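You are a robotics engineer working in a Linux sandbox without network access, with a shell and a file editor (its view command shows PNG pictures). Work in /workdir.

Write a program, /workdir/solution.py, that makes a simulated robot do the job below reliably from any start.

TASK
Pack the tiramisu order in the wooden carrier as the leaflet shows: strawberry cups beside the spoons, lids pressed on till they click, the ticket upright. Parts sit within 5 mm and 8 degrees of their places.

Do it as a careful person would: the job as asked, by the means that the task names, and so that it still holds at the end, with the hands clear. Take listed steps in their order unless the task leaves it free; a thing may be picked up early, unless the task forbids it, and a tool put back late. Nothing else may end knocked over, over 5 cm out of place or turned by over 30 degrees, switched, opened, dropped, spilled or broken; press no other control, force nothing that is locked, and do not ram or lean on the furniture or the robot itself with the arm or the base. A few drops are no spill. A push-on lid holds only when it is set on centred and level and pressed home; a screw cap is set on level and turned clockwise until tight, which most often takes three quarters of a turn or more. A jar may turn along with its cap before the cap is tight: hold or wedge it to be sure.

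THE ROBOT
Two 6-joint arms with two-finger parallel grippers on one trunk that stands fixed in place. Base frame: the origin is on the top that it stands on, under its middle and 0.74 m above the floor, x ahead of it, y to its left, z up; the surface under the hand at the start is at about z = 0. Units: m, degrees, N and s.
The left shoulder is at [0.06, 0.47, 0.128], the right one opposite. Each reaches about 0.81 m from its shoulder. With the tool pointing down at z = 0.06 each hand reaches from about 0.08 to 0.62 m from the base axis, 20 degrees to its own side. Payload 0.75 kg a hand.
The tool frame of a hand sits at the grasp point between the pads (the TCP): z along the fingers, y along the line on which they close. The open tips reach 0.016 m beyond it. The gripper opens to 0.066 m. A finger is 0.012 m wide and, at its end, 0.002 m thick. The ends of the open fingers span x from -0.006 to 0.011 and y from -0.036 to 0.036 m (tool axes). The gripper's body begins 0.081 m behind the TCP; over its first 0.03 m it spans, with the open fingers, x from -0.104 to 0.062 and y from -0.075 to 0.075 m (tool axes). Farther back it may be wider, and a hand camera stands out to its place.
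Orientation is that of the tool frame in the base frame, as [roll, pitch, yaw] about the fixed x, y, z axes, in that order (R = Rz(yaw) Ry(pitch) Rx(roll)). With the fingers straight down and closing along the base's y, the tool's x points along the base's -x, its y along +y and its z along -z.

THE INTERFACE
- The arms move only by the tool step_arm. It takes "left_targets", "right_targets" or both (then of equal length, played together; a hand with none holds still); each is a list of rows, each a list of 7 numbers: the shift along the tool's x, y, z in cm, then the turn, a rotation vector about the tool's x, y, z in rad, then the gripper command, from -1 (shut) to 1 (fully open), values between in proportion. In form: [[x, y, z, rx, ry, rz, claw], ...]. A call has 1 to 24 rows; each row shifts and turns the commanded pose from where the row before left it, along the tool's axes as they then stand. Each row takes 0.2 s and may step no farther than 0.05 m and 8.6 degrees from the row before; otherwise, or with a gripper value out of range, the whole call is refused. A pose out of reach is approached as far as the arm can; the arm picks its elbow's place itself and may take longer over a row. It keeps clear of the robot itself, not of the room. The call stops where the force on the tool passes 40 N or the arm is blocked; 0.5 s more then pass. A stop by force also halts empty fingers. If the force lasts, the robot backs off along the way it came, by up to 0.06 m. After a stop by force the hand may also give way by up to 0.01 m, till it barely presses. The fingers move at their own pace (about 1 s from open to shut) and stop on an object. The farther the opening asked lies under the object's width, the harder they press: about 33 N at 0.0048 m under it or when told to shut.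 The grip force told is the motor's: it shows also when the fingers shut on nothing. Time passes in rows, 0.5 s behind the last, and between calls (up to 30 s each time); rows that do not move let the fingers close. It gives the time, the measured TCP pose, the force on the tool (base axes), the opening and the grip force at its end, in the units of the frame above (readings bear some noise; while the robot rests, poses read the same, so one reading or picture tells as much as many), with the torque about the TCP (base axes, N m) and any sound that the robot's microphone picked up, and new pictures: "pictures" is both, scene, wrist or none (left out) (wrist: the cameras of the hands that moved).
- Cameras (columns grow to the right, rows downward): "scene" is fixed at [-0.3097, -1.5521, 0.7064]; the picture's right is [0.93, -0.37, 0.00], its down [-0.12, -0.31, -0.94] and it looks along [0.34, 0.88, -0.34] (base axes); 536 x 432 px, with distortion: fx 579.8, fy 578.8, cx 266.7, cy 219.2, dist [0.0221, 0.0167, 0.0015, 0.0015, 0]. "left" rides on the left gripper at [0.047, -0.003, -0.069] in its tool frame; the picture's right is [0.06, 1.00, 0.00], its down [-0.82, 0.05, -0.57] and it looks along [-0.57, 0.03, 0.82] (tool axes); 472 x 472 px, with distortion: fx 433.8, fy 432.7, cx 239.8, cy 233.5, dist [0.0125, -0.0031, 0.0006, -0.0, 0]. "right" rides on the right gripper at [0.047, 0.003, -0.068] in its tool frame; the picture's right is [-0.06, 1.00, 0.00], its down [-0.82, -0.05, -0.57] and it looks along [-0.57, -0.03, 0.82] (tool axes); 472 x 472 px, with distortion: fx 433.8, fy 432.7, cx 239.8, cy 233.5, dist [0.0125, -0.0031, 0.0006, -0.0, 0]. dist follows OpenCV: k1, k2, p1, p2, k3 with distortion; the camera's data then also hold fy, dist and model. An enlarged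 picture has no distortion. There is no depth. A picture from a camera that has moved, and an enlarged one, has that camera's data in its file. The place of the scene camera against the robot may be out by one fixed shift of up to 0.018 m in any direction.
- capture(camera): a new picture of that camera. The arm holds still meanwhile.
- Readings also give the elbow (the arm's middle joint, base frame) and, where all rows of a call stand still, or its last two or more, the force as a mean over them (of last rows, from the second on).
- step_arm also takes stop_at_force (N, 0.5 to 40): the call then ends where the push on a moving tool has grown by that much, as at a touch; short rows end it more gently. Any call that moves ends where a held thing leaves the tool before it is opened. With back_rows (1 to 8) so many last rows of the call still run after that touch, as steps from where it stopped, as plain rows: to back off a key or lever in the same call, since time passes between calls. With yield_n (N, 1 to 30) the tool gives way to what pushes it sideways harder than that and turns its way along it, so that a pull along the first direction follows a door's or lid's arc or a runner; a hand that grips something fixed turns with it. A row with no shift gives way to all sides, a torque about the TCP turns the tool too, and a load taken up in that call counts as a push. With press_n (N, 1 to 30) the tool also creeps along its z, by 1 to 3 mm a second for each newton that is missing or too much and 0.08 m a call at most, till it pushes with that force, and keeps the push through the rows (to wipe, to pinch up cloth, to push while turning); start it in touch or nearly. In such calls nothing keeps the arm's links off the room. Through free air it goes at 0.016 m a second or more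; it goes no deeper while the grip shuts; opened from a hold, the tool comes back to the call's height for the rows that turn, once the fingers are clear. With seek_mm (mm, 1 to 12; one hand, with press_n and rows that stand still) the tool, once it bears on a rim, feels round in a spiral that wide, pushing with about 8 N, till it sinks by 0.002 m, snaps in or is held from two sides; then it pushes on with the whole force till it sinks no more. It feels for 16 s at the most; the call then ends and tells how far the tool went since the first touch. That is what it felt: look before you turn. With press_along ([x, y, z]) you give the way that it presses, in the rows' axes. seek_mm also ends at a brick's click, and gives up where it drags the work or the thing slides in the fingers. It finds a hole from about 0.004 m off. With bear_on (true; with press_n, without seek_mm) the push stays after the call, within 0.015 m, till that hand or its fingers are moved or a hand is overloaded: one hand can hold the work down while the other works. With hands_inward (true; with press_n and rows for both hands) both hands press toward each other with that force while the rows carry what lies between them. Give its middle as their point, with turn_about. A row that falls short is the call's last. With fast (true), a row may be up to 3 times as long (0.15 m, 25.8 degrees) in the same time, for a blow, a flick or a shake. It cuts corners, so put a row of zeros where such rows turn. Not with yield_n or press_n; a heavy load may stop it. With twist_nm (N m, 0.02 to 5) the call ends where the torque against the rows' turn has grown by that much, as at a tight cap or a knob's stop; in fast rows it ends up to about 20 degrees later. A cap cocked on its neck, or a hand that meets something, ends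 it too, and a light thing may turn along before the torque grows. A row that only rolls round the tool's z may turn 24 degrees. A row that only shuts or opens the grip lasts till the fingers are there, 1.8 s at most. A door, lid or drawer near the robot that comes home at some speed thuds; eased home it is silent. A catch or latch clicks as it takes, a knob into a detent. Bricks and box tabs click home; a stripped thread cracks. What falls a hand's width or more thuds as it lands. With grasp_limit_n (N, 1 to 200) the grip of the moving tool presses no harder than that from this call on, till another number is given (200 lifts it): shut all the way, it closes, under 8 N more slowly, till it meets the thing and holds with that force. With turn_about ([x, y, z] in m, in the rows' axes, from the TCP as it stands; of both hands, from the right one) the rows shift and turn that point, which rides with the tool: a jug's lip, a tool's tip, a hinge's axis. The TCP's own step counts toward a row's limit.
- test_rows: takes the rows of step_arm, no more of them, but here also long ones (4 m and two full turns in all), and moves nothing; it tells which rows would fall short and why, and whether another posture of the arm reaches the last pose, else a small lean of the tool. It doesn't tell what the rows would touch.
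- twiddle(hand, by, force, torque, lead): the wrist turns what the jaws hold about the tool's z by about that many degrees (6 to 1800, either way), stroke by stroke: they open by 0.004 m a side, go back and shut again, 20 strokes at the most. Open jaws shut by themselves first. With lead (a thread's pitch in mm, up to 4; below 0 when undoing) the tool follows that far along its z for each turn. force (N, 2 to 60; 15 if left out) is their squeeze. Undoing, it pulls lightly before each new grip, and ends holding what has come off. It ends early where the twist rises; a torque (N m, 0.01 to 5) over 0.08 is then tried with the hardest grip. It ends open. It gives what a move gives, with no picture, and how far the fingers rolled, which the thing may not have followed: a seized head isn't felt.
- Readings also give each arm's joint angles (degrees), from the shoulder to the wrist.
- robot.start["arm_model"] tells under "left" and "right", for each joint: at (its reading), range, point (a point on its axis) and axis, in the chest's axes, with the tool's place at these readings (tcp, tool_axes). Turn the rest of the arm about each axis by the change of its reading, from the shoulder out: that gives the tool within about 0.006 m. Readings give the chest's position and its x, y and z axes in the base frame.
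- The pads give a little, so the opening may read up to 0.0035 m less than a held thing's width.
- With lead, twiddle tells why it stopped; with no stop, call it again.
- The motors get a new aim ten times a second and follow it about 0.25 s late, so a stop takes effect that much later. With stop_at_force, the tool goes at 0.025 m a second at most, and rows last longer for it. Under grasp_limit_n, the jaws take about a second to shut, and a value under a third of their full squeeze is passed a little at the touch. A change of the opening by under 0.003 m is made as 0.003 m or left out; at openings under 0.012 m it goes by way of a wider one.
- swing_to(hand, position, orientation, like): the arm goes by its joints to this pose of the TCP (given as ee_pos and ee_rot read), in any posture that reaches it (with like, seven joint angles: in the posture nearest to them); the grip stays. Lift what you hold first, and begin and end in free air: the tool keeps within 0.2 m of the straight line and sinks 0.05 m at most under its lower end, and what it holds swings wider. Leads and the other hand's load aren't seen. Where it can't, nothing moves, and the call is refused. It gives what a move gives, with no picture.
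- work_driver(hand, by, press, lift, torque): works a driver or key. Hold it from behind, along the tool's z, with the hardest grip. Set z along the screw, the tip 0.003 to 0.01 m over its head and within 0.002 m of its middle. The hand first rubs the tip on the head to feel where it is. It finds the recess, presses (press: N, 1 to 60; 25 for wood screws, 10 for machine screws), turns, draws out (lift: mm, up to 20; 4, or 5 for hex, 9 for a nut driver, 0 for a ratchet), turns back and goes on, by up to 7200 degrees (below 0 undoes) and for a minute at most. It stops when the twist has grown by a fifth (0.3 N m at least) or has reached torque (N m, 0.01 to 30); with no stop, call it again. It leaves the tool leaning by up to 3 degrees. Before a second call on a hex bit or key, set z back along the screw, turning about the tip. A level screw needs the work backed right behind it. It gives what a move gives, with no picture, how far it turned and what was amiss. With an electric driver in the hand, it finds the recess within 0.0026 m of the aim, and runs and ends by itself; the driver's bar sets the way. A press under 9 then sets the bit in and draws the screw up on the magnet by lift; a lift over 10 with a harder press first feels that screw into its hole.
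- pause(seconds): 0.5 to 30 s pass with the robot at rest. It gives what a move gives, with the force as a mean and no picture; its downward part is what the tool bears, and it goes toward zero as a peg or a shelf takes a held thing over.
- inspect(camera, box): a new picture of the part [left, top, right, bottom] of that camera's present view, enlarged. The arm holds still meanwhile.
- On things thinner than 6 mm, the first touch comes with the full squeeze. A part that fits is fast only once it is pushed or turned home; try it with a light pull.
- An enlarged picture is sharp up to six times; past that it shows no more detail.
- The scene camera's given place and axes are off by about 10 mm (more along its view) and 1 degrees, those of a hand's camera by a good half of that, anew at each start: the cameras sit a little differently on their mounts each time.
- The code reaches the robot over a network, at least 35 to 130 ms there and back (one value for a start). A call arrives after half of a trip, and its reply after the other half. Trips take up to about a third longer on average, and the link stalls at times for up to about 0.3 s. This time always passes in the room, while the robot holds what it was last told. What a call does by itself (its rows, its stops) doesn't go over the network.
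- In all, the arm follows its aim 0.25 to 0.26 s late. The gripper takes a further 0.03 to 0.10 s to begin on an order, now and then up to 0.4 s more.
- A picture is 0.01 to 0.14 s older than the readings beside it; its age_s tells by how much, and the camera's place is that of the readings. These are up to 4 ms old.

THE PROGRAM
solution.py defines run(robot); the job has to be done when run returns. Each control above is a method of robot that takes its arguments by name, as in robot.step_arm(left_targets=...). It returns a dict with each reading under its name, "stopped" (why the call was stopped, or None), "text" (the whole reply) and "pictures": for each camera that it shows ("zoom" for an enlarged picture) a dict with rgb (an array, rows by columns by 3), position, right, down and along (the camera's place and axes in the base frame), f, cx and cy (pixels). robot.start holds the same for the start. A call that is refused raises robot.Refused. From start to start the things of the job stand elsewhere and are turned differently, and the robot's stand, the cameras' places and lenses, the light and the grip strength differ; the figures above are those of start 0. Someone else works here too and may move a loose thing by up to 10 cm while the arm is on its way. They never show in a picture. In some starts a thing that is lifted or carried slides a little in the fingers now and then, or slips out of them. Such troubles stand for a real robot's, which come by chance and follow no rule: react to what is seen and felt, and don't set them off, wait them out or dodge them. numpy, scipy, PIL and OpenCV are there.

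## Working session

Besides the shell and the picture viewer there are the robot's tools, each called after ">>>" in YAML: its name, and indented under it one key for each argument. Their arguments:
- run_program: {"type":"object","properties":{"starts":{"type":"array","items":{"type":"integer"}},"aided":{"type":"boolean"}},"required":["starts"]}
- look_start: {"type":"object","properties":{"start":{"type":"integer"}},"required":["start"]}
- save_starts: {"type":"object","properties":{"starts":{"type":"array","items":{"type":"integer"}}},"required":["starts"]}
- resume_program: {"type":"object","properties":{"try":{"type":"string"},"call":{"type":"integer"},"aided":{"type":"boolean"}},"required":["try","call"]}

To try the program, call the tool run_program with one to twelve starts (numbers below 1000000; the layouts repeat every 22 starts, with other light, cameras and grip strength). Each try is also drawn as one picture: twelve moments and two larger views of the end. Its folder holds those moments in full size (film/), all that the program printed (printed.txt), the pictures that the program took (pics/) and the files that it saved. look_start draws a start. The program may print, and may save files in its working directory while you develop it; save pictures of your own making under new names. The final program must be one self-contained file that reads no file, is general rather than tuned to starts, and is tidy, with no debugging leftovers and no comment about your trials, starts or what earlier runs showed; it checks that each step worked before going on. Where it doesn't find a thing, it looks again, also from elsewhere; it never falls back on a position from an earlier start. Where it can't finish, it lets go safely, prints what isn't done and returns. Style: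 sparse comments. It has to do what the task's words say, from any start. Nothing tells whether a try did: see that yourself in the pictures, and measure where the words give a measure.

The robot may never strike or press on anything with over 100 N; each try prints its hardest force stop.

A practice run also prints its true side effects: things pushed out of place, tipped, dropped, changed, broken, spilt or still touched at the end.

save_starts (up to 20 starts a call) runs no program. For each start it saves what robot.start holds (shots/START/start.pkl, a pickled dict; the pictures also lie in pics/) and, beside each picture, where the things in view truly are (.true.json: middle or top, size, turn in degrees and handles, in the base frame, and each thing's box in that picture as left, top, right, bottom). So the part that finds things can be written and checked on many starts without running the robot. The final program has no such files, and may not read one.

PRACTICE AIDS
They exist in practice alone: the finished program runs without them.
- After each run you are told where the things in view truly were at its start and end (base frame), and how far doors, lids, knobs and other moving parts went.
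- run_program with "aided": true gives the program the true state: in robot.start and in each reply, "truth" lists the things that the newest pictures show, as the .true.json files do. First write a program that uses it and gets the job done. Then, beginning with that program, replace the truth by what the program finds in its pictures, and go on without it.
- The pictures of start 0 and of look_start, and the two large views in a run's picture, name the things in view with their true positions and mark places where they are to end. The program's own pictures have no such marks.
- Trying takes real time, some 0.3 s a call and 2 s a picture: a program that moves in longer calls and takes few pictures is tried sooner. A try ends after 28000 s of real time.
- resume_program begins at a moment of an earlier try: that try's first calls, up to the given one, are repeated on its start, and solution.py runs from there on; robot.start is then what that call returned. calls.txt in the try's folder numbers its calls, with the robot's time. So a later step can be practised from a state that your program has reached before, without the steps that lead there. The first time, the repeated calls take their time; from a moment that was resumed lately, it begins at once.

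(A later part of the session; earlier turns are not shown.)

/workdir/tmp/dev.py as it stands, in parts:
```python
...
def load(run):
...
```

```bash
cd /workdir && cat src/c_vision.py src/d_arm.py
```

```text
# ---------------------------------------------------------------- pictures

# hue (degrees) and least saturation in the plane of log(R/G), log(G/B)
TINTS = {"wood": (10, 30, 0.24), "card": (29, 50, 0.3), "timber": (8, 50, 0.24),
         "yellow": (-8, 15, 0.65), "blue": (-150, -85, 0.4), "red": (70, 115, 0.9),
         "cocoa": (33, 62, 0.55)}


def ramp(x, at, width):
    return np.clip((x - at) / width + 0.5, 0, 1)


class View:
    """One picture of a hand camera, with the arm's readings at that moment."""

    def __init__(self, picture, arm):
        self.arm, self.q, self.width = arm, arm.q.copy(), arm.width
        self.rgb = cv2.GaussianBlur(picture["rgb"].astype(np.float32), (0, 0), 0.7)
        self.size = np.array(self.rgb.shape[1::-1])
        self.f = np.array([picture["f"], picture.get("fy", picture["f"])])
        self.c = np.array([picture["cx"], picture["cy"]])
        self.dist = np.array(picture.get("dist", np.zeros(5)), float)
        self.maps = {}
        self.cover(arm.mount)
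        logs = np.log(cv2.GaussianBlur(self.rgb, (0, 0), 0.8) + 3)
        chroma = logs[..., :2] - logs[..., 1:]
        self.level = logs.mean(2)
        self.grey = arm.grey
        for radius in (0.25, 0.12, 0.06):
            dull = self.free & (np.abs(chroma - self.grey).max(2) < radius) & (self.level > 3.6)
            if dull.mean() > 0.05:
                self.grey = np.median(chroma[dull], axis=0)
        a, b = np.moveaxis(chroma - self.grey, 2, 0)
        self.hue, self.saturation = np.arctan2(a, b) / DEG, np.hypot(a, b)

    @property
    def camera(self):
        return self.arm.tool(self.q) @ self.arm.mount

    def cover(self, mount):
        """Marks the pixels that no finger hides."""
        hidden = np.zeros(self.rgb.shape[:2], np.uint8)
        for side in (-1, 1):
            corners = self.project(carry(inv(mount), finger(self.width, side)), lens=False)
            cv2.fillConvexPoly(hidden, cv2.convexHull(corners.round().astype(np.int32)), 1)
        self.free = cv2.dilate(hidden, np.ones((9, 9), np.uint8)) == 0
        self.free[:2] = self.free[-2:] = self.free[:, :3] = self.free[:, -2:] = False

    def project(self, points, lens=True):
        xy = points[:, :2] / np.maximum(points[:, 2:], 0.005)
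        if lens:
            k1, k2, p1, p2 = self.dist[:4]
            x, y = np.clip(xy, -1, 1).T
            r2 = x * x + y * y
            bend = k1 * r2 + k2 * r2 * r2
            xy = xy + np.c_[x * bend + 2 * p1 * x * y + p2 * (r2 + 2 * x * x),
                            y * bend + 2 * p2 * x * y + p1 * (r2 + 2 * y * y)]
        return xy * self.f + self.c

    def shows(self, uv):
        inside = ((uv >= 0) & (uv <= self.size - 1)).all(1)
        u, v = np.clip(uv, 0, self.size - 1).round().astype(int).T
        return inside & self.free[v, u]

    def map(self, tint):
        """How much each pixel looks like that material, 0 to 1."""
        if tint not in self.maps:
            if tint == "white":
                table = np.percentile(self.level[self.free], 25)
                m = ramp(self.level, table + 0.3, 0.25) * ramp(-self.saturation, -0.22, 0.1)
            elif tint == "dark":
                low, high = np.percentile(self.level, (10, 50))
                m = ramp(-self.level, -(low + high) / 2, high - low)
            else:
                low, high, least = TINTS[tint]
                m = (ramp(self.hue, low, 4) * ramp(-self.hue, -high, 4)
                     * ramp(self.saturation, least, least * 0.8))
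            self.maps[tint] = m.astype(np.float32)
        return self.maps[tint]


def sample(image, uv):
    uv = uv.astype(np.float32)
    return cv2.remap(image, uv[..., 0], uv[..., 1], cv2.INTER_LINEAR, borderMode=cv2.BORDER_REPLICATE)


def profiles(image, uv, normal, steps):
    along = np.c_[-normal[:, 1], normal[:, 0]]
    line = uv[:, None] + steps[None, :, None] * normal[:, None]
    return sum(sample(image, line + k * along[:, None]) for k in (-1.5, 0, 1.5)) / 3


def peak(score, steps):
    rows = np.arange(len(score))
    best = score.argmax(1)
    at = np.clip(best, 1, score.shape[1] - 2)
    left, top, right = score[rows, at - 1], score[rows, at], score[rows, at + 1]
    nudge = np.clip(0.5 * (left - right) / np.minimum(left - 2 * top + right, -1e-6), -1, 1)
    return steps[at] + nudge * (steps[1] - steps[0]), np.where(best == at, top, 0)


def find_edges(view, tint, uv, normal, kind, reach):
    """Offset of the edge along each normal, and how far to trust it."""
    offset, weight = np.zeros(len(uv)), np.zeros(len(uv))
    if reach > FINE:
        steps = np.arange(-reach - 4, reach + 4.5)
        near = 1 - 0.3 * (steps[4:-4] / reach) ** 2
        for which, image, gain in ((RIM, view.map(tint), 1.0), (SLOT, view.level, 1.5)):
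            rows = kind == which
            if rows.any():
                line = profiles(image, uv[rows], normal[rows], steps)
                fall = sum(line[:, 4 - k:-4 - k] - line[:, 4 + k:len(steps) - 4 + k] for k in (1, 2, 3, 4))
                offset[rows], strength = peak(fall * gain / 4 * near, steps[4:-4])
                weight[rows] = ramp(strength, 0.4, 0.4)
    else:
        steps = np.arange(-reach - 1.5, reach + 1.6, 0.5)
        line = profiles(view.rgb, uv, normal, steps)
        change = line[:, :-4] - line[:, 4:]
        grey = change.mean(2)
        score = np.sqrt(grey ** 2 + 2 * ((change - grey[..., None]) ** 2).mean(2))
        score = np.where((kind == SLOT)[:, None], grey, score)
        offset, strength = peak(score, steps[2:-2])
        weight = ramp(strength, 8, 10) * np.where(kind == CREASE, 0.3, 1)
    return offset, weight * view.shows(uv + normal * offset[:, None])


class Fit:
    """A shape's pose in the camera's frame, from its edges and a guess with covariance."""

    def __init__(self, view, shape, guess, cov, reach=12, behind=()):
        self.view, self.shape, self.behind = view, shape, behind
        self.guess, self.prior, self.M = guess, np.linalg.inv(cov), guess
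        self.info, self.support, self.count = np.zeros((6, 6)), 0.0, 0
        if reach > 12:
            self.slide(reach)
        for step in (24, 18, 12, 12, 8, 5, 5, FINE, 2, 2):
            if step <= max(reach, FINE):
                points, uv, normal, kind = self.outline()
                if len(points) < 8:
                    return
                offset, weight = find_edges(view, shape.tint, uv, normal, kind, step)
                self.solve(points, uv + normal * offset[:, None], normal, weight, max(0.7, step / 3))
        sure = kind != CREASE
        miss = np.abs(((view.project(carry(self.M, points)) - uv) * normal).sum(1) - offset)
        good = (weight > 0.25) & (miss < 1.3) & sure
        inner = sample(view.map(shape.tint), (uv - 3 * normal)[None])[0]
        self.count = int((good & ((inner > 0.3) | (kind != RIM))).sum())
        self.support = self.count / max(sure.sum(), 8)

    def outline(self):
        eye = inv(self.M)[:3, 3]
        points, along, out, kind = self.shape.edges(eye)
        here = carry(self.M, points)
        uv = self.view.project(here)
        tangent = unit(self.view.project(carry(self.M, points + along * 1e-4)) - uv)
        normal = np.c_[-tangent[:, 1], tangent[:, 0]]
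        outward = self.view.project(carry(self.M, points + out * 1e-4)) - uv
        normal *= np.where((normal * outward).sum(1) < 0, -1, 1)[:, None]
        keep = (here[:, 2] > 0.02) & self.view.shows(uv)
        for solids, M in self.behind:
            back = inv(M)
            keep &= ~hides(solids, back[:3, 3], carry(back, here), 0.0)
        return points[keep], uv[keep], normal[keep], kind[keep]

    def slide(self, reach):
        """Shifts the whole outline to where the colours suit it best."""
        points, uv, normal, kind = self.outline()
        rim = kind == RIM
        if rim.sum() < 8:
            return
        points, uv, normal = points[rim], uv[rim], normal[rim]
        image = np.where(self.view.free, self.view.map(self.shape.tint), np.nan)
        grid = np.arange(-reach, reach + 1, 3.0)
        shifts = np.stack(np.meshgrid(grid, grid), -1).reshape(-1, 1, 2)
        score = sum(np.nan_to_num(sample(image, uv + shifts - k * normal)
                                  - sample(image, uv + shifts + k * normal)).mean(1) for k in (3, 8))
        best = shifts[np.argmax(score - 0.15 * (shifts[:, 0] ** 2).sum(1) / reach ** 2), 0]
        self.solve(points, uv + best, normal, np.full(len(uv), 0.3), 30)

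    def solve(self, points, target, normal, weight, scale):
        for _ in range(4):
            here = carry(self.M, points)
            miss = ((self.view.project(here) - target) * normal).sum(1)
            slope = normal * self.view.f / here[:, 2:]
            slope = np.c_[slope, -(slope * here[:, :2]).sum(1) / here[:, 2]] @ self.M[:3, :3]
            J = np.c_[slope, np.cross(points, slope)]
            # neighbouring samples share their errors
            w = weight / (1 + (miss / scale) ** 2) ** 2 / (4 * min(scale, 2) ** 2)
            self.info = J.T @ (J * w[:, None])
            pull = J.T @ (w * miss) + self.prior @ untwist(inv(self.guess) @ self.M)
            self.M = self.M @ twist(-np.linalg.solve(self.info + self.prior, pull))

    @property
    def cov(self):
        return np.linalg.inv(self.info + self.prior)


# ---------------------------------------------------------------- arms

JOINTS = [0, 1, 3, 4, 5, 6]
FRICTION = np.array([0.12, 0.65, 0.3, 0.08, 0.12, 0.15]) * DEG
# joint offsets, shift of the arm's base, length and turn of the hand
ERROR_SIZES = np.r_[np.array([1, 1, 1, 2.5, 2.5, 2.5]) * DEG, [1.5 * MM] * 4, [0.4 * DEG] * 3]


def camera_pose(picture):
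    axes = np.array([picture["right"], picture["down"], picture["along"]]).T
    return pose(picture["position"], Rotation.from_matrix(axes).as_matrix())


class Arm:
    """Kinematics, calibration and motion of one arm. Angles q are those that the motors read."""

    def __init__(self, robot, hand):
        self.robot, self.hand, start = robot, hand, robot.start
        model = start["arm_model"][hand]
        chest = np.array([0, 0, start["chest position"][2]]).round(3)
        points, axes = (np.array(model[key])[JOINTS] for key in ("point", "axis"))
        self.shoulder = points[1] + chest
        self.upper, self.fore, self.palm = np.linalg.norm(
            [points[2] - points[1], points[4] - points[2], model["tcp"] - points[4]], axis=1)
        at = self.solve(pose(model["tcp"] + chest, np.array(model["tool_axes"]).T))
        signs = np.sign((axes * self.frames(at)[1]).sum(1))
        room = (np.array(model["range"]) - np.array(model["at"])[:, None])[JOINTS] * DEG
        self.limits = np.sort(at[:, None] + signs[:, None] * room)
        self.errors = np.zeros(len(ERROR_SIZES))
        self.doubt = spread(10, 10, 10, 3, 3, 3)
        self.droop = np.zeros(6)
        self.claw, self.load, self.grey = 1.0, None, np.zeros(2)
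        self.read(start)
        self.command = self.q
        self.mount = self.told_mount = inv(self.chain(self.q)) @ camera_pose(start["pictures"][hand])

    def read(self, reply):
        turn = Rotation.from_euler("xyz", reply[self.hand + "_ee_rot"], degrees=True)
        self.q = self.solve(pose(reply[self.hand + "_ee_pos"], turn.as_matrix()))
        self.width = reply[self.hand + "_width"]

    def frames(self, q):
        """Tool pose, joint axes, elbow and wrist."""
        waist = about(2, q[..., 0])
        fore = waist @ about(1, q[..., 1] + q[..., 2])
        rolled = fore @ about(0, q[..., 3])
        hand = rolled @ about(1, q[..., 4]) @ about(0, q[..., 5])
        elbow = self.shoulder + self.upper * (waist @ about(1, q[..., 1]))[..., 0]
        wrist = elbow + self.fore * fore[..., 0]
        axes = [waist[..., 2], waist[..., 1], waist[..., 1], fore[..., 0], rolled[..., 1], hand[..., 0]]
        tool = pose(wrist + self.palm * hand[..., 0], hand @ about(1, np.pi / 2))
        return tool, np.stack(axes, -2), elbow, wrist

    def chain(self, q):
        return self.frames(q)[0]

    def solve(self, T):
        """Joint angles for a pose; the elbow is straight where it is out of reach."""
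        x, y, z = np.moveaxis(T[..., :3, 3] - self.palm * T[..., :3, 2] - self.shoulder, -1, 0)
        cosine = (x * x + y * y + z * z - self.upper ** 2 - self.fore ** 2) / (2 * self.upper * self.fore)
        waist, elbow = np.arctan2(y, x), np.arccos(np.clip(cosine, -1, 1))
        shoulder = -np.arctan2(z, np.hypot(x, y)) - np.arctan2(
            self.fore * np.sin(elbow), self.upper + self.fore * np.cos(elbow))
        N = about(1, -shoulder - elbow) @ about(2, -waist) @ T[..., :3, :3] @ about(1, -np.pi / 2)
        return np.stack([waist, shoulder, elbow, np.arctan2(N[..., 1, 0], -N[..., 2, 0]),
                         np.arccos(np.clip(N[..., 0, 0], -1, 1)), np.arctan2(N[..., 0, 1], N[..., 0, 2])], -1)

    def ends(self):
        return pose(self.errors[6:9]), twist(np.r_[0, 0, self.errors[9:]])

    def tool(self, q=None):
        """Where the tool truly is."""
        base, hand = self.ends()
        return base @ self.chain((self.q if q is None else q) + self.errors[:6]) @ hand

    def angles(self, T):
        base, hand = self.ends()
        return self.solve(inv(base) @ T @ inv(hand)) - self.errors[:6]

    def strain(self, q):
        """0 for an easy posture, 1 and more at a limit or a singularity."""
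        room = np.minimum(q - self.limits[:, 0], self.limits[:, 1] - q).min(-1) / DEG
        elbow, roll, pitch = np.moveaxis(q[..., 2:5], -1, 0) / DEG
        return np.max([(16 - room) / 12, (50 - elbow) / 34, (40 - pitch) / 25, (np.abs(roll) - 70) / 60,
                       0 * room], axis=0)

    def send(self, commands, **options):
        """Plays joint commands as rows. Returns the last reply and whether all rows ran."""
        rows, previous = [], self.command
        for command in commands:
            step = untwist(inv(self.chain(previous)) @ self.chain(command))
            parts = int(max(np.linalg.norm(step[:3]) / 0.046, np.linalg.norm(step[3:]) / (8 * DEG))) + 1
            for q in np.linspace(previous, command, parts + 1)[1:]:
                step = untwist(inv(self.chain(previous)) @ self.chain(q))
                rows.append([*map(float, step[:3] * 100), *map(float, step[3:]), float(self.claw)])
                previous = q
        for first in range(0, len(rows), 24):
            reply = self.robot.step_arm(**{self.hand + "_targets": rows[first:first + 24]}, **options)
            self.read(reply)
            if reply["stopped"] or any("out of reach" in key for key in reply):
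                self.command = self.q
                return reply, False
        self.command = previous
        return reply, True

    def paced(self, path, pace):
        """Rows' worth of a joint path, eased at both ends."""
        poses = self.chain(path)
        shift = np.linalg.norm(np.diff(poses[:, :3, 3], axis=0), axis=1)
        turn = Rotation.from_matrix(poses[:-1, :3, :3].transpose(0, 2, 1) @ poses[1:, :3, :3]).magnitude()
        done = np.r_[0, np.cumsum(np.maximum(shift / pace, turn / min(7 * DEG, 4 * pace)) + 1e-9)]
        for count in itertools.count(1):
            steps = np.minimum(np.minimum(np.arange(count) + 1, count - np.arange(count)) * 0.3, 1)
            if steps.sum() >= done[-1]:
                marks = np.cumsum(steps) / steps.sum() * done[-1]
                return np.array([np.interp(marks, done, joint) for joint in path.T]).T

    def follow(self, path, pace=0.04, rest=1, **options):
        """Moves along a joint path, leading each joint by its friction."""
        before = mark = self.q
        lead, ways, commands = self.command - before, np.zeros(6), []
        for q in self.paced(np.vstack([before, path]), pace):
            going = np.abs(q - mark) > 0.05 * DEG
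            ways, mark = np.where(going, np.sign(q - mark), ways), np.where(going, q, mark)
            commands.append(q + np.where(ways != 0, self.droop + ways * FRICTION, lead))
        reply, whole = self.send(commands + commands[-1:] * rest, **options)
        if whole:
            lag = self.command - self.q
            moved = ways * (self.q - before) > 0.15 * DEG
            self.droop = np.where(moved, lag - ways * FRICTION, np.clip(self.droop, lag - FRICTION, lag + FRICTION))
        return reply, whole

    def error(self, goal, point):
        T = self.tool()
        return np.r_[carry(goal, point) - carry(T, point), rotvec(goal[:3, :3] @ T[:3, :3].T)]

    def settle(self, goal, point=(0, 0, 0), within=0.7 * MM, height=2 * MM, tries=8):
        """Corrects until a point that rides with the tool is where it would be at the goal."""
        for _ in range(tries):
            error = self.error(goal, point)
            if np.hypot(*error[:2]) < within and abs(error[2]) < height and abs(error[3:]).max() < 0.7 * DEG:
                return True
            T, axes, elbow, wrist = self.frames(self.q)
            levers = carry(T, point) - [self.shoulder, self.shoulder, elbow, wrist, wrist, wrist]
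            weights = 1 / np.r_[0.3 * MM, 0.3 * MM, 0.6 * MM, [0.3 * DEG] * 3]
            J = np.c_[np.cross(axes, levers), axes].T * weights[:, None]
            change = np.linalg.solve(J.T @ J + np.eye(6) / (1.0 * DEG) ** 2, J.T @ (error * weights))
            self.follow([self.q + change * (0.7 if np.linalg.norm(error[:3]) < 2.5 * MM else 0.9)])
        return False
```

```bash
cd /workdir && cat src/e_room.py src/f_survey.py; cat build.py tmp/logger.py tmp/dev.py
```

```text
# ---------------------------------------------------------------- clearance

class Thing:
    def __init__(self, kind, T=None):
        self.kind, self.T, self.packed = kind, T, False


def distance(solid, points, round_=False):
    """Signed distance from points to a box, or to the upright cylinder in it."""
    half = (solid[1] - solid[0]) / 2
    away = np.abs(points - solid.mean(0))
    if round_:
        away = np.stack([np.hypot(away[..., 0], away[..., 1]), away[..., 2]], -1)
        half = half[1:]
    away = away - half
    return np.linalg.norm(np.maximum(away, 0), axis=-1) + np.minimum(away.max(-1), 0)


def balls(solid, radius, pitch):
    """Spheres (x, y, z, r) that fill a box."""
    radius = min(radius, (solid[1] - solid[0]).min() / 2)
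    axes = [np.linspace(low + radius, high - radius, int(np.ceil((high - low - 2 * radius - 1e-6) / pitch)) + 1)
            for low, high in solid.T]
    return np.array([(*p, radius) for p in itertools.product(*axes)])


HAND_SOLIDS = [box(28, 64, -18, 18, -95, -58), box(-45, 64, -76, 76, -112, -81), box(-105, -45, -45, 45, -150, -81),
               box(-45, 40, -45, 45, -215, -112)]
HAND_BALLS = np.vstack([balls(solid, 16 * MM, 24 * MM) for solid in HAND_SOLIDS])
FINGER_BALLS = np.vstack([
    balls(box(max(-3.5 - 0.42 * h, -40), min(8.5 + 0.2 * h, 22), 0, 2 * r, 17 - h - r, 17 - h + r), r * MM,
          max(4, 1.3 * r) * MM)
    for h, r in ((h, min(1 + 0.22 * h, 15)) for h in (1, 4, 8, 13, 19, 26, 35, 46, 59, 74, 90))])


def hand_balls(width):
    finger_ = FINGER_BALLS + [0, width / 2, 0, 0]
    return np.vstack([finger_, finger_ * [1, -1, 1, 1], HAND_BALLS])


def thing_balls(kind, G):
    if kind.round:
        radius, top = kind.solids[0][1, 1:]
        rim = np.vstack([circle(radius - 5 * MM, z, 16)[0] for z in np.arange(5 * MM, top, 10 * MM)])
        spheres = np.c_[rim, np.full(len(rim), 5 * MM)]
    else:
        spheres = np.vstack([balls(solid, 6 * MM, 14 * MM) for solid in kind.solids])
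    return np.c_[carry(G, spheres[:, :3]), spheres[:, 3]]


def clearance(poses, spheres, obstacles, table=True):
    """For each pose, the least gap between the spheres that ride on it and the obstacles."""
    points = spheres[:, :3] @ poses[:, :3, :3].transpose(0, 2, 1) + poses[:, None, :3, 3]
    gap = points[..., 2].copy() if table else np.ones(points.shape[:2])
    for solids, round_, T in obstacles:
        local = carry(inv(T), points)
        near = distance(np.array([np.min(solids, (0, 1)), np.max(solids, (0, 1))]), local) < 0.05
        for solid in solids if near.any() else ():
            gap[near] = np.minimum(gap[near], distance(solid, local[near], round_))
    return np.minimum((gap - spheres[:, 3]).min(1), 0.03)


def sweep(A, B, axis, extra):
    """Poses from A to B on an arc round an upright axis, keeping a load level."""
    share = np.linspace(0, 1, 25)
    (a, b), spin = (complex(*(T[:2, 3] - axis[:2])) for T in (A, B)), np.angle(complex(*B[:2, 1]) / complex(*A[:2, 1]))
    ground = np.linspace(abs(a), abs(b), 25) * np.exp(1j * (np.angle(a) + share * np.angle(b / a)))
    spin -= extra * np.sign(spin) * 2 * np.pi
    poses = blend(A, flat(0, 0, -spin) @ B, share)
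    points = np.c_[ground.real + axis[0], ground.imag + axis[1], poses[:, 2, 3]]
    return pose(points, about(2, share * spin) @ poses[:, :3, :3])


class Room:
    """The arms and the things on the table."""

    def __init__(self, robot):
        self.robot, self.things = robot, []
        self.left, self.right = self.arms = [Arm(robot, hand) for hand in HANDS]
        self.fixed = [([box(-55, 55, -55, 55, 0, 600)], True, pose())]
        for arm in self.arms:
            self.fixed.append(([box(-105, 105, -105, 105, 0, 8), box(-70, 70, -70, 70, 0, 165)], True,
                               flat(*arm.shoulder[:2])))

    def other(self, arm):
        return self.right if arm is self.left else self.left

    def standing(self, *skip):
        held = [arm.load for arm in self.arms]
        return [t for t in self.things if t.T is not None and t not in skip and t not in held]

    def obstacles(self, arm, *skip):
        other = self.other(arm)
        half = other.width / 2 / MM
        fingers = [box(-4 - 0.42 * h, 9 + 0.2 * h, -half - 2 - 0.44 * h, half + 2 + 0.44 * h, 17 - h, 27 - h)
                   for h in range(10, 101, 10)]
        return (self.fixed + [(HAND_SOLIDS + fingers, False, other.tool())]
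                + [(t.kind.solids, t.kind.round, t.T) for t in self.standing(*skip)])

    def route(self, arm, goal):
        """A clear joint path to a pose, as low as may be."""
        start, obstacles, spheres = arm.tool(), self.obstacles(arm), hand_balls(arm.width)
        if arm.load:
            spheres = np.vstack([spheres, thing_balls(arm.load.kind, arm.grip)])
        ends = np.array([start, goal])
        needed = np.minimum(clearance(ends, spheres, obstacles) - 1.5 * MM, 0.02)
        allowed = max(0.9, arm.strain(arm.angles(ends)).max() + 0.05)
        best = None
        for lift, pull, way in itertools.product((0, 0.03, 0.06, 0.1, 0.15, 0.2), (0, 0.05), range(3)):
            height = min(ends[:, 2, 3]) + lift
            A, B = (shifted(T, np.r_[unit((arm.shoulder - T[:3, 3])[:2]) * pull, max(0, height - T[2, 3])])
                    for T in ends)
            if way == 2:
                across = np.linspace(arm.angles(A), arm.angles(B), 25)
            else:
                across = arm.angles(sweep(A, B, arm.shoulder, way))
            path = np.vstack([arm.angles(blend(start, A, np.linspace(0, 1, 7))), across,
                              arm.angles(blend(B, goal, np.linspace(0, 1, 7)))])
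            if arm.strain(path).max() > allowed or np.abs(np.diff(path, axis=0)).max() > 25 * DEG:
                continue
            poses = arm.tool(path)
            # near either end the gap may be as small as it is there
            along = np.linalg.norm(poses[:, None, :3, 3] - ends[:, :3, 3], axis=2)
            least = np.minimum((needed + 0.15 * along).min(1), 0.02)
            spare = (clearance(poses, spheres, obstacles) - least).min()
            if spare >= 0:
                return path
            if best is None or spare > best[0]:
                best = spare, path
        if best is None or best[0] < -0.012:
            raise Trouble(f"the {arm.hand} arm has no clear way")
        return best[1]

    def travel(self, arm, goal, pace=0.04):
        reply, whole = arm.follow(self.route(arm, goal), pace)
        return whole

    def look(self, arm):
        return View(self.robot.capture(camera=arm.hand)["pictures"][arm.hand], arm)


def find_mount(arm, pictures):
    """Finds the camera's place on the hand from the open fingers, which stay put in its pictures."""
    view = View({**pictures[0], "rgb": np.mean([p["rgb"] for p in pictures], axis=0)}, arm)
    view.free[2:-2, 3:-2] = True
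    told = arm.told_mount
    cov = adjoint(told) @ spread(6, 6, 6, 0.35, 0.35, 0.35) @ adjoint(told).T
    fits = [Fit(view, Fingers(view.width), inv(told @ pose(UP * depth * MM)), cov, 70) for depth in (0, -6, 6, -12, 12)]
    best = max(fits, key=lambda fit: fit.support)
    if best.support < 0.6:
        raise Trouble(f"the {arm.hand} camera doesn't show its fingers")
    arm.mount = inv(best.M)
    arm.grey = np.median([View(picture, arm).grey for picture in pictures], axis=0)
    return best


def facing(arm, target, heading, tilt, distance_, row=0.3):
    """Tool pose that has the target at this distance and this far down the picture's middle."""
    T = downward((0, 0, 0), heading, tilt)
    camera = T @ arm.mount
    return shifted(T, target - carry(camera, unit(np.array([0, (row - 0.5) * 1.09, 1])) * distance_))


def sweep_poses(arm):
    side = np.sign(arm.shoulder[1])
    rings = [(0.27, 0.31, -10, azimuth) for azimuth in (-86, -58, -30, -2)]
    rings += [(0.15, 0.26, -20, azimuth) for azimuth in (-5, -65)]
    return [downward(np.r_[arm.shoulder[:2] + radius * about(2, side * azimuth * DEG)[:2, 0], z],
                     side * azimuth * DEG, tilt * DEG) for radius, z, tilt, azimuth in rings]

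# ---------------------------------------------------------------- finding things

def sight(view, kind, T, cov, reach, others=(), doubt=None):
    """Fits a part near the pose T; the fit's T is where it then is."""
    arm, camera = view.arm, view.camera
    M = inv(camera) @ T
    to_part = adjoint(inv(arm.mount @ M))
    cov = cov + to_part @ (arm.doubt if doubt is None else doubt) @ to_part.T
    fit = Fit(view, kind.shape, M, cov, reach, [(t.kind.solids, inv(camera) @ t.T) for t in others])
    fit.T = camera @ fit.M
    return fit


def plan_view(views, tint, z, xs, ys):
    """The level z seen from above: how much each spot looks like that material, -0.5 to 0.5."""
    points = np.stack([*np.meshgrid(xs, ys), np.full((len(ys), len(xs)), z)], -1).reshape(-1, 3)
    total, weight = np.zeros(len(points)), np.full(len(points), 1e-6)
    for view in views:
        camera = view.camera
        here = carry(inv(camera), points)
        uv = view.project(here)
        w = view.shows(uv) * (here[:, 2] > 0.02) * ((camera[2, 3] - z) / np.linalg.norm(here, axis=1)) ** 4
        total += w * (sample(view.map(tint), uv.reshape(len(ys), len(xs), 2)).ravel() - 0.5)
        weight += w
    return (total / weight).reshape(len(ys), len(xs)).astype(np.float32)


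def candidates(views, kind, area, count, pitch=4 * MM):
    """Likely poses of a part in an area, the best first, by its footprint."""
    reach = int(np.abs(np.array(kind.solids)[:, :, :2]).max() * 1.45 / pitch) + 5
    xs, ys = (np.arange(low - reach * pitch, high + reach * pitch, pitch) for low, high in area)
    image = plan_view(views, kind.shape.tint, kind.height, xs, ys)
    steps = np.arange(-reach, reach + 1) * pitch
    grid = np.stack(np.meshgrid(steps, steps, [0.0]), -1)[:, :, 0]
    outline = [solid * [1, 1, 0] + [[0, 0, -1], [0, 0, 1]] for solid in kind.solids]
    yaws = [0.0] if kind.round else np.arange(0, 360 if kind is LEAFLET else 180 / max(1, kind.turns / 2), 4) * DEG
    scores = []
    for yaw in yaws:
        away = np.min([distance(solid, grid @ about(2, yaw), kind.round) for solid in outline], axis=0)
        inside, outside = away < -2 * MM, (away > 3 * MM) & (away < 15 * MM)
        template = (inside / inside.sum() - outside / outside.sum()).astype(np.float32)
        scores.append(cv2.matchTemplate(image, template, cv2.TM_CCORR))
    score, which, found = np.max(scores, axis=0), np.argmax(scores, axis=0), []
    while len(found) < count and score.max() > 0.25:
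        row, column = np.unravel_index(score.argmax(), score.shape)
        found.append(flat(xs[column + reach], ys[row + reach], yaws[which[row, column]]))
        cv2.circle(score, (int(column), int(row)), int(0.045 / pitch), 0, -1)
    return found


def calibrate(arms, sightings):
    """Fits both arms' errors to several sightings each of parts that lie still on the table."""
    count = len(ERROR_SIZES)
    starts = [np.r_[fits[0].T[:2, 3], yaw_of(fits[0].T)] for fits in sightings]
    weights = {}
    for fit in itertools.chain(*sightings):
        to_part = adjoint(inv(fit.view.arm.mount @ fit.M))
        cov = fit.cov + to_part @ spread(0.4, 0.4, 0.4, 0.12, 0.12, 0.12) @ to_part.T
        weights[fit] = np.linalg.inv(np.linalg.cholesky(cov))

    def misses(x):
        for arm, errors in zip(arms, x[:2 * count].reshape(2, count)):
            arm.errors = errors * ERROR_SIZES
        places = [inv(flat(*place)) for place in starts + x[2 * count:].reshape(-1, 3) * [20 * MM, 20 * MM, 5 * DEG]]
        return np.array([weights[fit] @ untwist(back @ fit.view.camera @ fit.M)
                         for fits, back in zip(sightings, places) for fit in fits])

    x = np.concatenate([arm.errors / ERROR_SIZES for arm in arms] + [np.zeros(3 * len(sightings))])
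    for tolerance in (1e6, 100, 25, 15):
        miss = misses(x)
        trust = 1 / np.sqrt(1 + (miss ** 2).sum(1, keepdims=True) / tolerance)
        J = np.array([((misses(x + step) - miss) * trust).ravel() * 1e3 for step in np.eye(len(x)) * 1e-3]).T
        x = x - np.linalg.solve(J.T @ J + np.eye(len(x)), J.T @ (miss * trust).ravel() + x)
    miss = misses(x)
    for fit in weights:
        fit.T = fit.view.camera @ fit.M
    return miss
import sys,glob
parts=sorted(glob.glob('/workdir/src/*.py'))+sys.argv[1:]
open('/workdir/solution.py','w').write('\n'.join(open(p).read().rstrip('\n')+'\n' for p in parts).replace('\n\n\n\n','\n\n\n'))

import pickle as _pk, sys as _sys
class _Log:
    def __init__(s, robot):
        s._r=robot; s.start=robot.start; s.Refused=robot.Refused; s.log=[('start',{},s._slim(robot.start))]
    def _slim(s,r):
        r=dict(r); r['pictures']={k:{**p,'rgb':cv2.imencode('.png',np.ascontiguousarray(p['rgb']))[1]} for k,p in r.get('pictures',{}).items()}; return r
    def __getattr__(s,name):
        def call(**k):
            r=getattr(s._r,name)(**k); s.log.append((name,k,s._slim(r))); return r
        return call
_run=run
def run(robot):
    np.set_printoptions(suppress=True,precision=2,linewidth=200)
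    r=_Log(robot); out=_sys.stdout; _sys.stdout=open('out.txt','w',buffering=1)
    try: _run(r)
    finally:
        _sys.stdout=out; _pk.dump(r.log,open('log.pkl','wb'))
import sys,pickle,glob,json,os,time
G=globals()
for f in sorted(glob.glob('/workdir/src/*.py')): exec(compile(open(f).read(),f,'exec'),G)
np.set_printoptions(suppress=True,precision=2,linewidth=200)
U=np.repeat([1000,1/DEG],3)
def draw(fit,im=None,scale=2):
    if im is None: im=cv2.resize(fit.view.rgb.astype(np.uint8),None,fx=scale,fy=scale,interpolation=cv2.INTER_CUBIC)
    p,uv,n,k=fit.outline()
    for a,kk in zip(uv,k): cv2.circle(im,tuple(((a+.5)*scale*16-8).round().astype(int)),int(10*scale**.5),[(0,255,0),(0,255,255),(255,0,255)][kk],-1,cv2.LINE_AA,4)
    return im
def show(ims,cols=2,out='/workdir/tmp/m.png',size=None):
    ims=[cv2.resize(i,(size,size),interpolation=cv2.INTER_AREA) if size else i for i in ims]
    while len(ims)%cols: ims.append(ims[0]*0)
    cv2.imwrite(out,np.vstack([np.hstack(ims[i:i+cols]) for i in range(0,len(ims),cols)])[...,::-1])
def fat(r):
    r=dict(r); r['pictures']={k:{**p,'rgb':cv2.imdecode(p['rgb'],1)} for k,p in r.get('pictures',{}).items()}; return r
def load(run):
    d=glob.glob(f'/workdir/runs/{run}')[0]; L=pickle.load(open(d+'/log.pkl','rb'))
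    class Rb: start=fat(L[0][2])
    R=Room(Rb); V=[]
    for a in R.arms: a.ff=find_mount(a,[fat(r)['pictures'][a.hand] for n,k,r in L if a.hand in r['pictures']][:7])
    for i,(n,k,r) in enumerate(L):
        for a in R.arms:
            if a.hand+'_ee_pos' in r: a.read(r)
            if i and a.hand in r['pictures']: v=View(fat(r)['pictures'][a.hand],a); v.i=i; V.append(v)
    R.truth=json.load(open(d+'/truth.json')) if os.path.exists(d+'/truth.json') else None
    return R,V,L
def truthT(t):
    n=t['name']; T=flat(*t['centre'][:2],t['yaw']*DEG)
    if 'carrier' in n: T=T@pose((-.01,-.007,0))
    if 'spoon' in n or 'ticket' in n: T=raised(T,.006)
    return T
```

```bash
cd /workdir && cat tmp/t9.py tmp/t8.py tmp/x2.py; python3 -c "
import json;d=json.load(open('runs/013_start0/truth.json'));print(json.dumps(d)[:3500])"; ls runs/013_start0; cat shots/0/pics/000_scene.true.json | head -c 2500
```

```text
exec(open('/workdir/tmp/dev.py').read())
cal=pickle.load(open('/workdir/tmp/cal013.pkl','rb')); ims=[]
AREA=((0.0,0.62),(-0.6,0.66))
for S in (0,1,3,6,17):
    R,V,L=load(f'013_start{S}'); V=[v for k,v in enumerate(V[:14]) if k%7!=4]
    if len(sys.argv)>1:
        for a,e in zip(R.arms,cal[S]): a.errors=e
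    for kind,name,n in ((CARRIER,'carrier',1),(HOLDER,'holder',1),(ICE,'ice',1),(RACK,'ticket',1),(LEAFLET,'leaf',1),(STRAWBERRY,'straw',2),(COFFEE,'coffee',2),(LID,'lid',4)):
        t0=time.time(); C=candidates(V,kind,AREA,n+2); tr=[truthT(t)@(pose((-.0855,0,0)) if kind is RACK else pose((0,-.0965,0)) if kind is LEAFLET else pose()) for t in R.truth if name in t['name']]
        print(S,kind.name,'%.1fs'%(time.time()-t0),' | '.join('%d %d'%(min(np.linalg.norm((T-X)[:2,3]) for X in tr)*1000,0 if kind.round else wrap(yaw_of(T)-yaw_of(tr[0]))/DEG) for T in C))
    xs=np.arange(-.1,.9,.004); ys=np.arange(-.7,.8,.004)
    P=lambda t,z:plan_view(V,t,z,xs,ys)+.5
    w=P('white',0); ims.append((np.clip(np.dstack([P('card',.01)+P('red',.056)+w*.6,P('wood',.025)+w*.6,P('blue',.01)+w*.6+P('cocoa',.056)*.7]),0,1)*255).astype(np.uint8)[::-1])
show(ims,5)
exec(open('/workdir/tmp/dev.py').read())
def prepared(run):
    R,V,L=load(run); W=truthT([t for t in R.truth if 'carrier' in t['name']][0]); fits=[]
    for v in V:
        f=sight(v,CARRIER,W,spread(2,2,.1,.1,.1,.5),50)
        if f.support>.6 and f.count>80: fits.append(f)
    t=time.time(); r=calibrate(R.arms,[fits])
    for a in R.arms: a.doubt=spread(.7,.7,.7,.2,.2,.2)
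    E=np.array([untwist(inv(W)@f.T)*U for f in fits])
    print(run,len(fits),'%.1fs'%(time.time()-t),'rms %.2f'%r.std(),E.mean(0),E.std(0))
    for a in R.arms: print('   ',a.errors[:6]/DEG,a.errors[6:10]*1000,a.errors[10:]/DEG,'mount',(a.mount-a.told_mount)[:3,3]*1000,'%.2f'%a.ff.support)
    return R,V
if __name__=='__main__':
    pickle.dump({S:[a.errors for a in prepared(f'013_start{S}')[0].arms] for S in (0,1,3,6,17)},open('tmp/cal013.pkl','wb'))
import pickle,json
def run(robot):
    R=Room(robot); rng=np.random.default_rng(0); truth={}
    def note(r):
        tr=r.get('truth',[])
        for t in (tr['things'] if isinstance(tr,dict) else tr): truth[(t['name'],tuple(np.round(t['centre'],2)))]=t
    note(robot.start)
    def shot(a,T):
        R.travel(a,T); note(robot.capture(camera=a.hand))
    for a in R.arms: R.calibrate_camera(a)
    R.travel(R.right,sweep_poses(R.right)[-2])
    for a in R.arms:
        for T in sweep_poses(a): shot(a,T)
        R.travel(a,sweep_poses(a)[-2])
    by=lambda n:[t for t in truth.values() if n in t['name']]
    for t in by('leaflet'): R.things.append(Thing(LEAFLET,flat(t['centre'][0]-.0965-.02,t['centre'][1])))
    for t in by('spoon')+by('ticket'): R.things.append(Thing(Kind('',None,[box(-30,30,-30,30,0,120)],0,1),flat(*t['centre'][:2])))
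    for t in by('cup')+by('carrier')+by('holder'): R.things.append(Thing(Kind('',None,[box(-t['size'][0]*600,t['size'][0]*600,-t['size'][0]*600,t['size'][0]*600,0,75)],0,1),flat(*t['centre'][:2])))
    def views(a,t,n,d,hr=75,tr=(-15,30),row=.35):
        p=np.array(t['centre']); az=np.arctan2(*(p-a.shoulder)[1::-1]); k=0
        for i in range(300):
            T=facing(a,p,az+rng.uniform(-hr,hr)*DEG,rng.uniform(*tr)*DEG,d,row)
            if a.strain(a.angles(T))<.75 and clearance(T[None],hand_balls(.066),R.obstacles(a))[0]>.025:
                try: shot(a,T)
                except Trouble: continue
                k+=1
                if k==n: return
    a=R.left
    views(a,by('carrier')[0],5,.27,row=.45); views(a,by('holder')[0],2,.24,row=.45); views(a,by('ice')[0],2,.19)
    views(a,by('spoon')[1],3,.21,tr=(0,40)); views(a,by('ticket')[0],2,.21,tr=(0,40)); R.travel(a,sweep_poses(a)[-2])
    a=R.right
    views(a,by('carrier')[0],5,.27,row=.45)
    for t in by('strawberry')[:1]+by('coffee')[:1]+by('lid')[:1]: views(a,t,2,.17 if 'cup' in t['name'] else .15,tr=(-15,40))
    json.dump(list(truth.values()),open('truth.json','w'))
[{"name": "wooden dessert carrier", "centre": [0.331, 0.049, 0.02], "size": [0.22, 0.204, 0.04], "yaw": -90.0, "tilt": 0, "foot_top_z": [0.0, 0.04]}, {"name": "ice pack", "centre": [0.249, 0.537, 0.012], "size": [0.15, 0.036, 0.024], "yaw": -105.0, "tilt": 0, "foot_top_z": [0.0, 0.024]}, {"name": "card pot holder", "centre": [0.279, 0.31, 0.029], "size": [0.185, 0.175, 0.058], "yaw": 170.0, "tilt": 0, "foot_top_z": [0.0, 0.058]}, {"name": "coffee tiramisu cup", "centre": [0.163, -0.015, 0.03], "size": [0.051, 0.051, 0.06], "yaw": 14.0, "tilt": 0, "foot_top_z": [0.0, 0.06]}, {"name": "strawberry tiramisu cup", "centre": [0.238, -0.121, 0.03], "size":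 [0.051, 0.051, 0.06], "yaw": 66.0, "tilt": 0, "foot_top_z": [0.0, 0.06]}, {"name": "coffee tiramisu cup", "centre": [0.345, -0.115, 0.03], "size": [0.051, 0.051, 0.06], "yaw": -39.0, "tilt": 0, "foot_top_z": [0.0, 0.06]}, {"name": "strawberry tiramisu cup", "centre": [0.335, -0.212, 0.03], "size": [0.051, 0.051, 0.06], "yaw": -148.0, "tilt": 0, "foot_top_z": [0.0, 0.06]}, {"name": "wooden dessert spoon", "centre": [0.502, 0.465, 0.053], "size": [0.002, 0.017, 0.094], "yaw": -90.0, "tilt": 3, "foot_top_z": [0.006, 0.1]}, {"name": "wooden dessert spoon", "centre": [0.502, 0.425, 0.053], "size": [0.002, 0.017, 0.094], "yaw": -90.0, "tilt": 3, "foot_top_z": [0.006, 0.1]}, {"name": "wooden dessert spoon", "centre": [0.497, 0.385, 0.053], "size": [0.002, 0.017, 0.094], "yaw": -90.0, "tilt": 3, "foot_top_z": [0.006, 0.1]}, {"name": "wooden dessert spoon", "centre": [0.502, 0.345, 0.053], "size": [0.002, 0.017, 0.094], "yaw": -90.0, "tilt": 3, "foot_top_z": [0.006, 0.1]}, {"name": "order ticket", "centre": [0.501, 0.265, 0.049], "size": [0.06, 0.002, 0.085], "yaw": -90.0, "tilt": 2, "foot_top_z": [0.006, 0.091]}, {"name": "domed lid", "centre": [0.193, -0.303, 0.008], "size": [0.056, 0.056, 0.016], "yaw": 133.0, "tilt": 0, "foot_top_z": [0.0, 0.017]}, {"name": "domed lid", "centre": [0.433, -0.426, 0.008], "size": [0.056, 0.056, 0.016], "yaw": -30.0, "tilt": 0, "foot_top_z": [0.0, 0.017]}, {"name": "domed lid", "centre": [0.444, -0.147, 0.008], "size": [0.056, 0.056, 0.016], "yaw": -82.0, "tilt": 0, "foot_top_z": [0.0, 0.017]}, {"name": "domed lid", "centre": [0.469, -0.259, 0.008], "size": [0.056, 0.056, 0.016], "yaw": -108.0, "tilt": 0, "foot_top_z": [0.0, 0.017]}]
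calls.txt
film
film.png
log.pkl
out.txt
pics
printed.txt
solution.py
truth.json
{"time_s": 0.0, "things": [{"name": "wooden dessert carrier", "centre": [0.331, 0.049, 0.02], "size": [0.22, 0.204, 0.04], "yaw": -90.0, "tilt": 0, "foot_top_z": [0.0, 0.04], "box": [220, 222, 298, 264]}, {"name": "ice pack", "centre": [0.249, 0.537, 0.012], "size": [0.15, 0.036, 0.024], "yaw": -105.0, "tilt": 0, "foot_top_z": [0.0, 0.024], "box": [191, 196, 201, 213]}, {"name": "card pot holder", "centre": [0.279, 0.31, 0.029], "size": [0.185, 0.175, 0.058], "yaw": 170.0, "tilt": 0, "foot_top_z": [0.0, 0.058], "box": [192, 209, 248, 235]}, {"name": "coffee tiramisu cup", "centre": [0.163, -0.015, 0.03], "size": [0.051, 0.051, 0.06], "yaw": 14.0, "tilt": 0, "foot_top_z": [0.0, 0.06], "box": [208, 242, 224, 266]}, {"name": "strawberry tiramisu cup", "centre": [0.238, -0.121, 0.03], "size": [0.051, 0.051, 0.06], "yaw": 66.0, "tilt": 0, "foot_top_z": [0.0, 0.06], "box": [244, 251, 261, 276]}, {"name": "coffee tiramisu cup", "centre": [0.345, -0.115, 0.03], "size": [0.051, 0.051, 0.06], "yaw": -39.0, "tilt": 0, "foot_top_z": [0.0, 0.06], "box": [277, 245, 295, 270]}, {"name": "strawberry tiramisu cup", "centre": [0.335, -0.212, 0.03], "size": [0.051, 0.051, 0.06], "yaw": -148.0, "tilt": 0, "foot_top_z": [0.0, 0.06], "box": [288, 259, 306, 284]}, {"name": "wooden dessert spoon", "centre": [0.502, 0.465, 0.053], "size": [0.002, 0.017, 0.094], "yaw": -90.0, "tilt": 3, "foot_top_z": [0.006, 0.1], "box": [260, 181, 265, 198]}, {"name": "wooden dessert spoon", "centre": [0.502, 0.425, 0.053], "size": [0.002, 0.017, 0.094], "yaw": -90.0, "tilt": 3, "foot_top_z": [0.006, 0.1], "box": [264, 183, 269, 201]}, {"name": "wooden dessert spoon", "centre": [0.497, 0.385, 0.053], "size": [0.002, 0.017, 0.094], "yaw":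 -90.0, "tilt": 3, "foot_top_z": [0.006, 0.1], "box": [267, 186, 272, 205]}, {"name": "wooden dessert spoon", "centre": [0.502, 0.345, 0.053], "size": [0.002, 0.017, 0.094], "yaw": -90.0, "tilt": 3, "foot_top_z": [0.006, 0.1], "box": [272, 189, 277, 207]}, {"name": "order ticket", "centre": [0.501, 0.265, 0.049], "size": [0.06, 0.002, 0.085], "yaw": -90.0, "tilt": 2, "foot_top_z": [0.006, 0.091], "box": [280, 195, 287, 216]}, {"name": "domed lid", "centre": [0.193, -0.303, 0.008], "size": [0.056, 0.056, 0.016], "yaw": 133.0, "tilt": 0, "foot_top_z": [0.0, 0.017], "box": [253, 294, 272, 309]}, {"name": "domed lid", "centre": [0.433, -0.426, 0.008], "size": [0.056, 0.056, 0.016], "yaw": -30.0, "tilt": 0, "foot_top_z": [0.0, 0.017], "box": [356, 299, 378, 314]}, {"nam
```

View /workdir/start0/pics/000_scene.png

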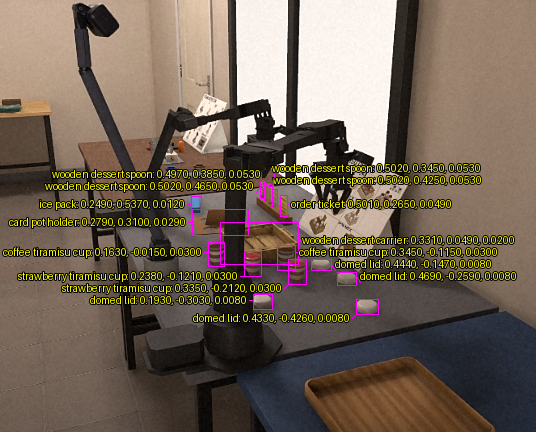

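```bash
cd /workdir && sed -i "s/' | '.join('%d %d'%(min(np.linalg.norm((T-X)\[:2,3\]) for X in tr)\*1000,0 if kind.round else wrap(yaw_of(T)-yaw_of(tr\[0\]))\/DEG) for T in C))/' | '.join('%d %d'%(min(np.linalg.norm((T-X)[:2,3]) for X in tr)*1000,0 if kind.round else wrap(yaw_of(T)-yaw_of(tr[0]))\/DEG) if tr else '(%.3f %.3f %d)'%(*T[:2,3],yaw_of(T)\/DEG) for T in C))/" tmp/t9.py && time python3 tmp/t9.py 1
```

```text
0 carrier 0.4s 17 94 | 35 90 | 61 94
0 pot holder 0.2s 3 -2 | 46 2 | 43 -2
0 ice pack 0.2s 3 -178 | 43 -178 | 48 -178
0 rack 0.3s 9 -94 | 45 -94 | 44 -94
0 leaflet 3.0s (0.524 -0.020 0) | (0.476 -0.540 92) | (0.468 -0.340 -87)
0 strawberry cup 0.1s 0 0 | 2 0 | 202 0 | 239 0
0 coffee cup 0.1s 297 0 | 278 0 | 390 0 | 3 0
0 lid 0.1s 3 0 | 4 0 | 3 0 | 213 0 | 2 0 | 93 0
1 carrier 0.3s 33 -96 | 27 -96 | 25 -168
1 pot holder 0.2s 1 179 | 43 -88 | 45 179
1 ice pack 0.1s 1 -179 | 45 176 | 43 -179
1 rack 0.2s 6 -94 | 45 -94 | 46 -94
1 leaflet 2.5s (0.540 0.008 0) | (0.540 0.056 0) | (0.520 -0.032 12)
1 strawberry cup 0.1s 1 0 | 3 0 | 516 0 | 617 0
1 coffee cup 0.1s 309 0 | 398 0 | 5 0 | 3 0
1 lid 0.1s 5 0 | 2 0 | 1 0 | 2 0 | 117 0 | 149 0
3 carrier 0.4s 18 91 | 37 88 | 62 91
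3 pot holder 0.2s 5 0 | 48 0 | 40 88
3 ice pack 0.1s 6 0 | 50 0 | 41 -4
3 rack 0.2s 6 -94 | 45 -94 | 46 -94
3 leaflet 2.7s 4 90 | 176 -86 | 52 90
3 strawberry cup 0.1s 1 0 | 4 0 | 147 0 | 536 0
3 coffee cup 0.1s 6 0 | 2 0 | 353 0 | 362 0
3 lid 0.1s 0 0 | 1 0 | 2 0 | 4 0 | 108 0 | 126 0
6 carrier 0.3s 4 0 | 49 -36 | 40 27
6 pot holder 0.2s 7 1 | 37 1 | 51 1
6 ice pack 0.2s 6 -178 | 39 -178 | 52 176
6 rack 0.2s 3 -94 | 40 -94 | 47 -94
6 leaflet 2.9s 5 90 | 63 111 | 40 90
6 strawberry cup 0.1s 8 0 | 8 0 | 288 0 | 769 0
6 coffee cup 0.1s 10 0 | 8 0 | 415 0 | 475 0
6 lid 0.1s 7 0 | 9 0 | 5 0 | 8 0 | 112 0 | 127 0
17 carrier 0.4s 13 94 | 46 94 | 39 145
17 pot holder 0.2s 6 -180 | 40 -180 | 49 -91
17 ice pack 0.2s 5 0 | 40 -4 | 52 0
17 rack 0.2s 3 -94 | 47 90 | 45 -94
17 leaflet 2.6s 4 89 | 48 89 | 43 89
17 strawberry cup 0.1s 6 0 | 6 0 | 191 0 | 890 0
17 coffee cup 0.1s 1 0 | 196 0 | 5 0 | 403 0
17 lid 0.1s 7 0 | 4 0 | 1 0 | 4 0 | 141 0 | 130 0
real	0m40.552s
user	0m49.988s
sys	0m0.954s
```

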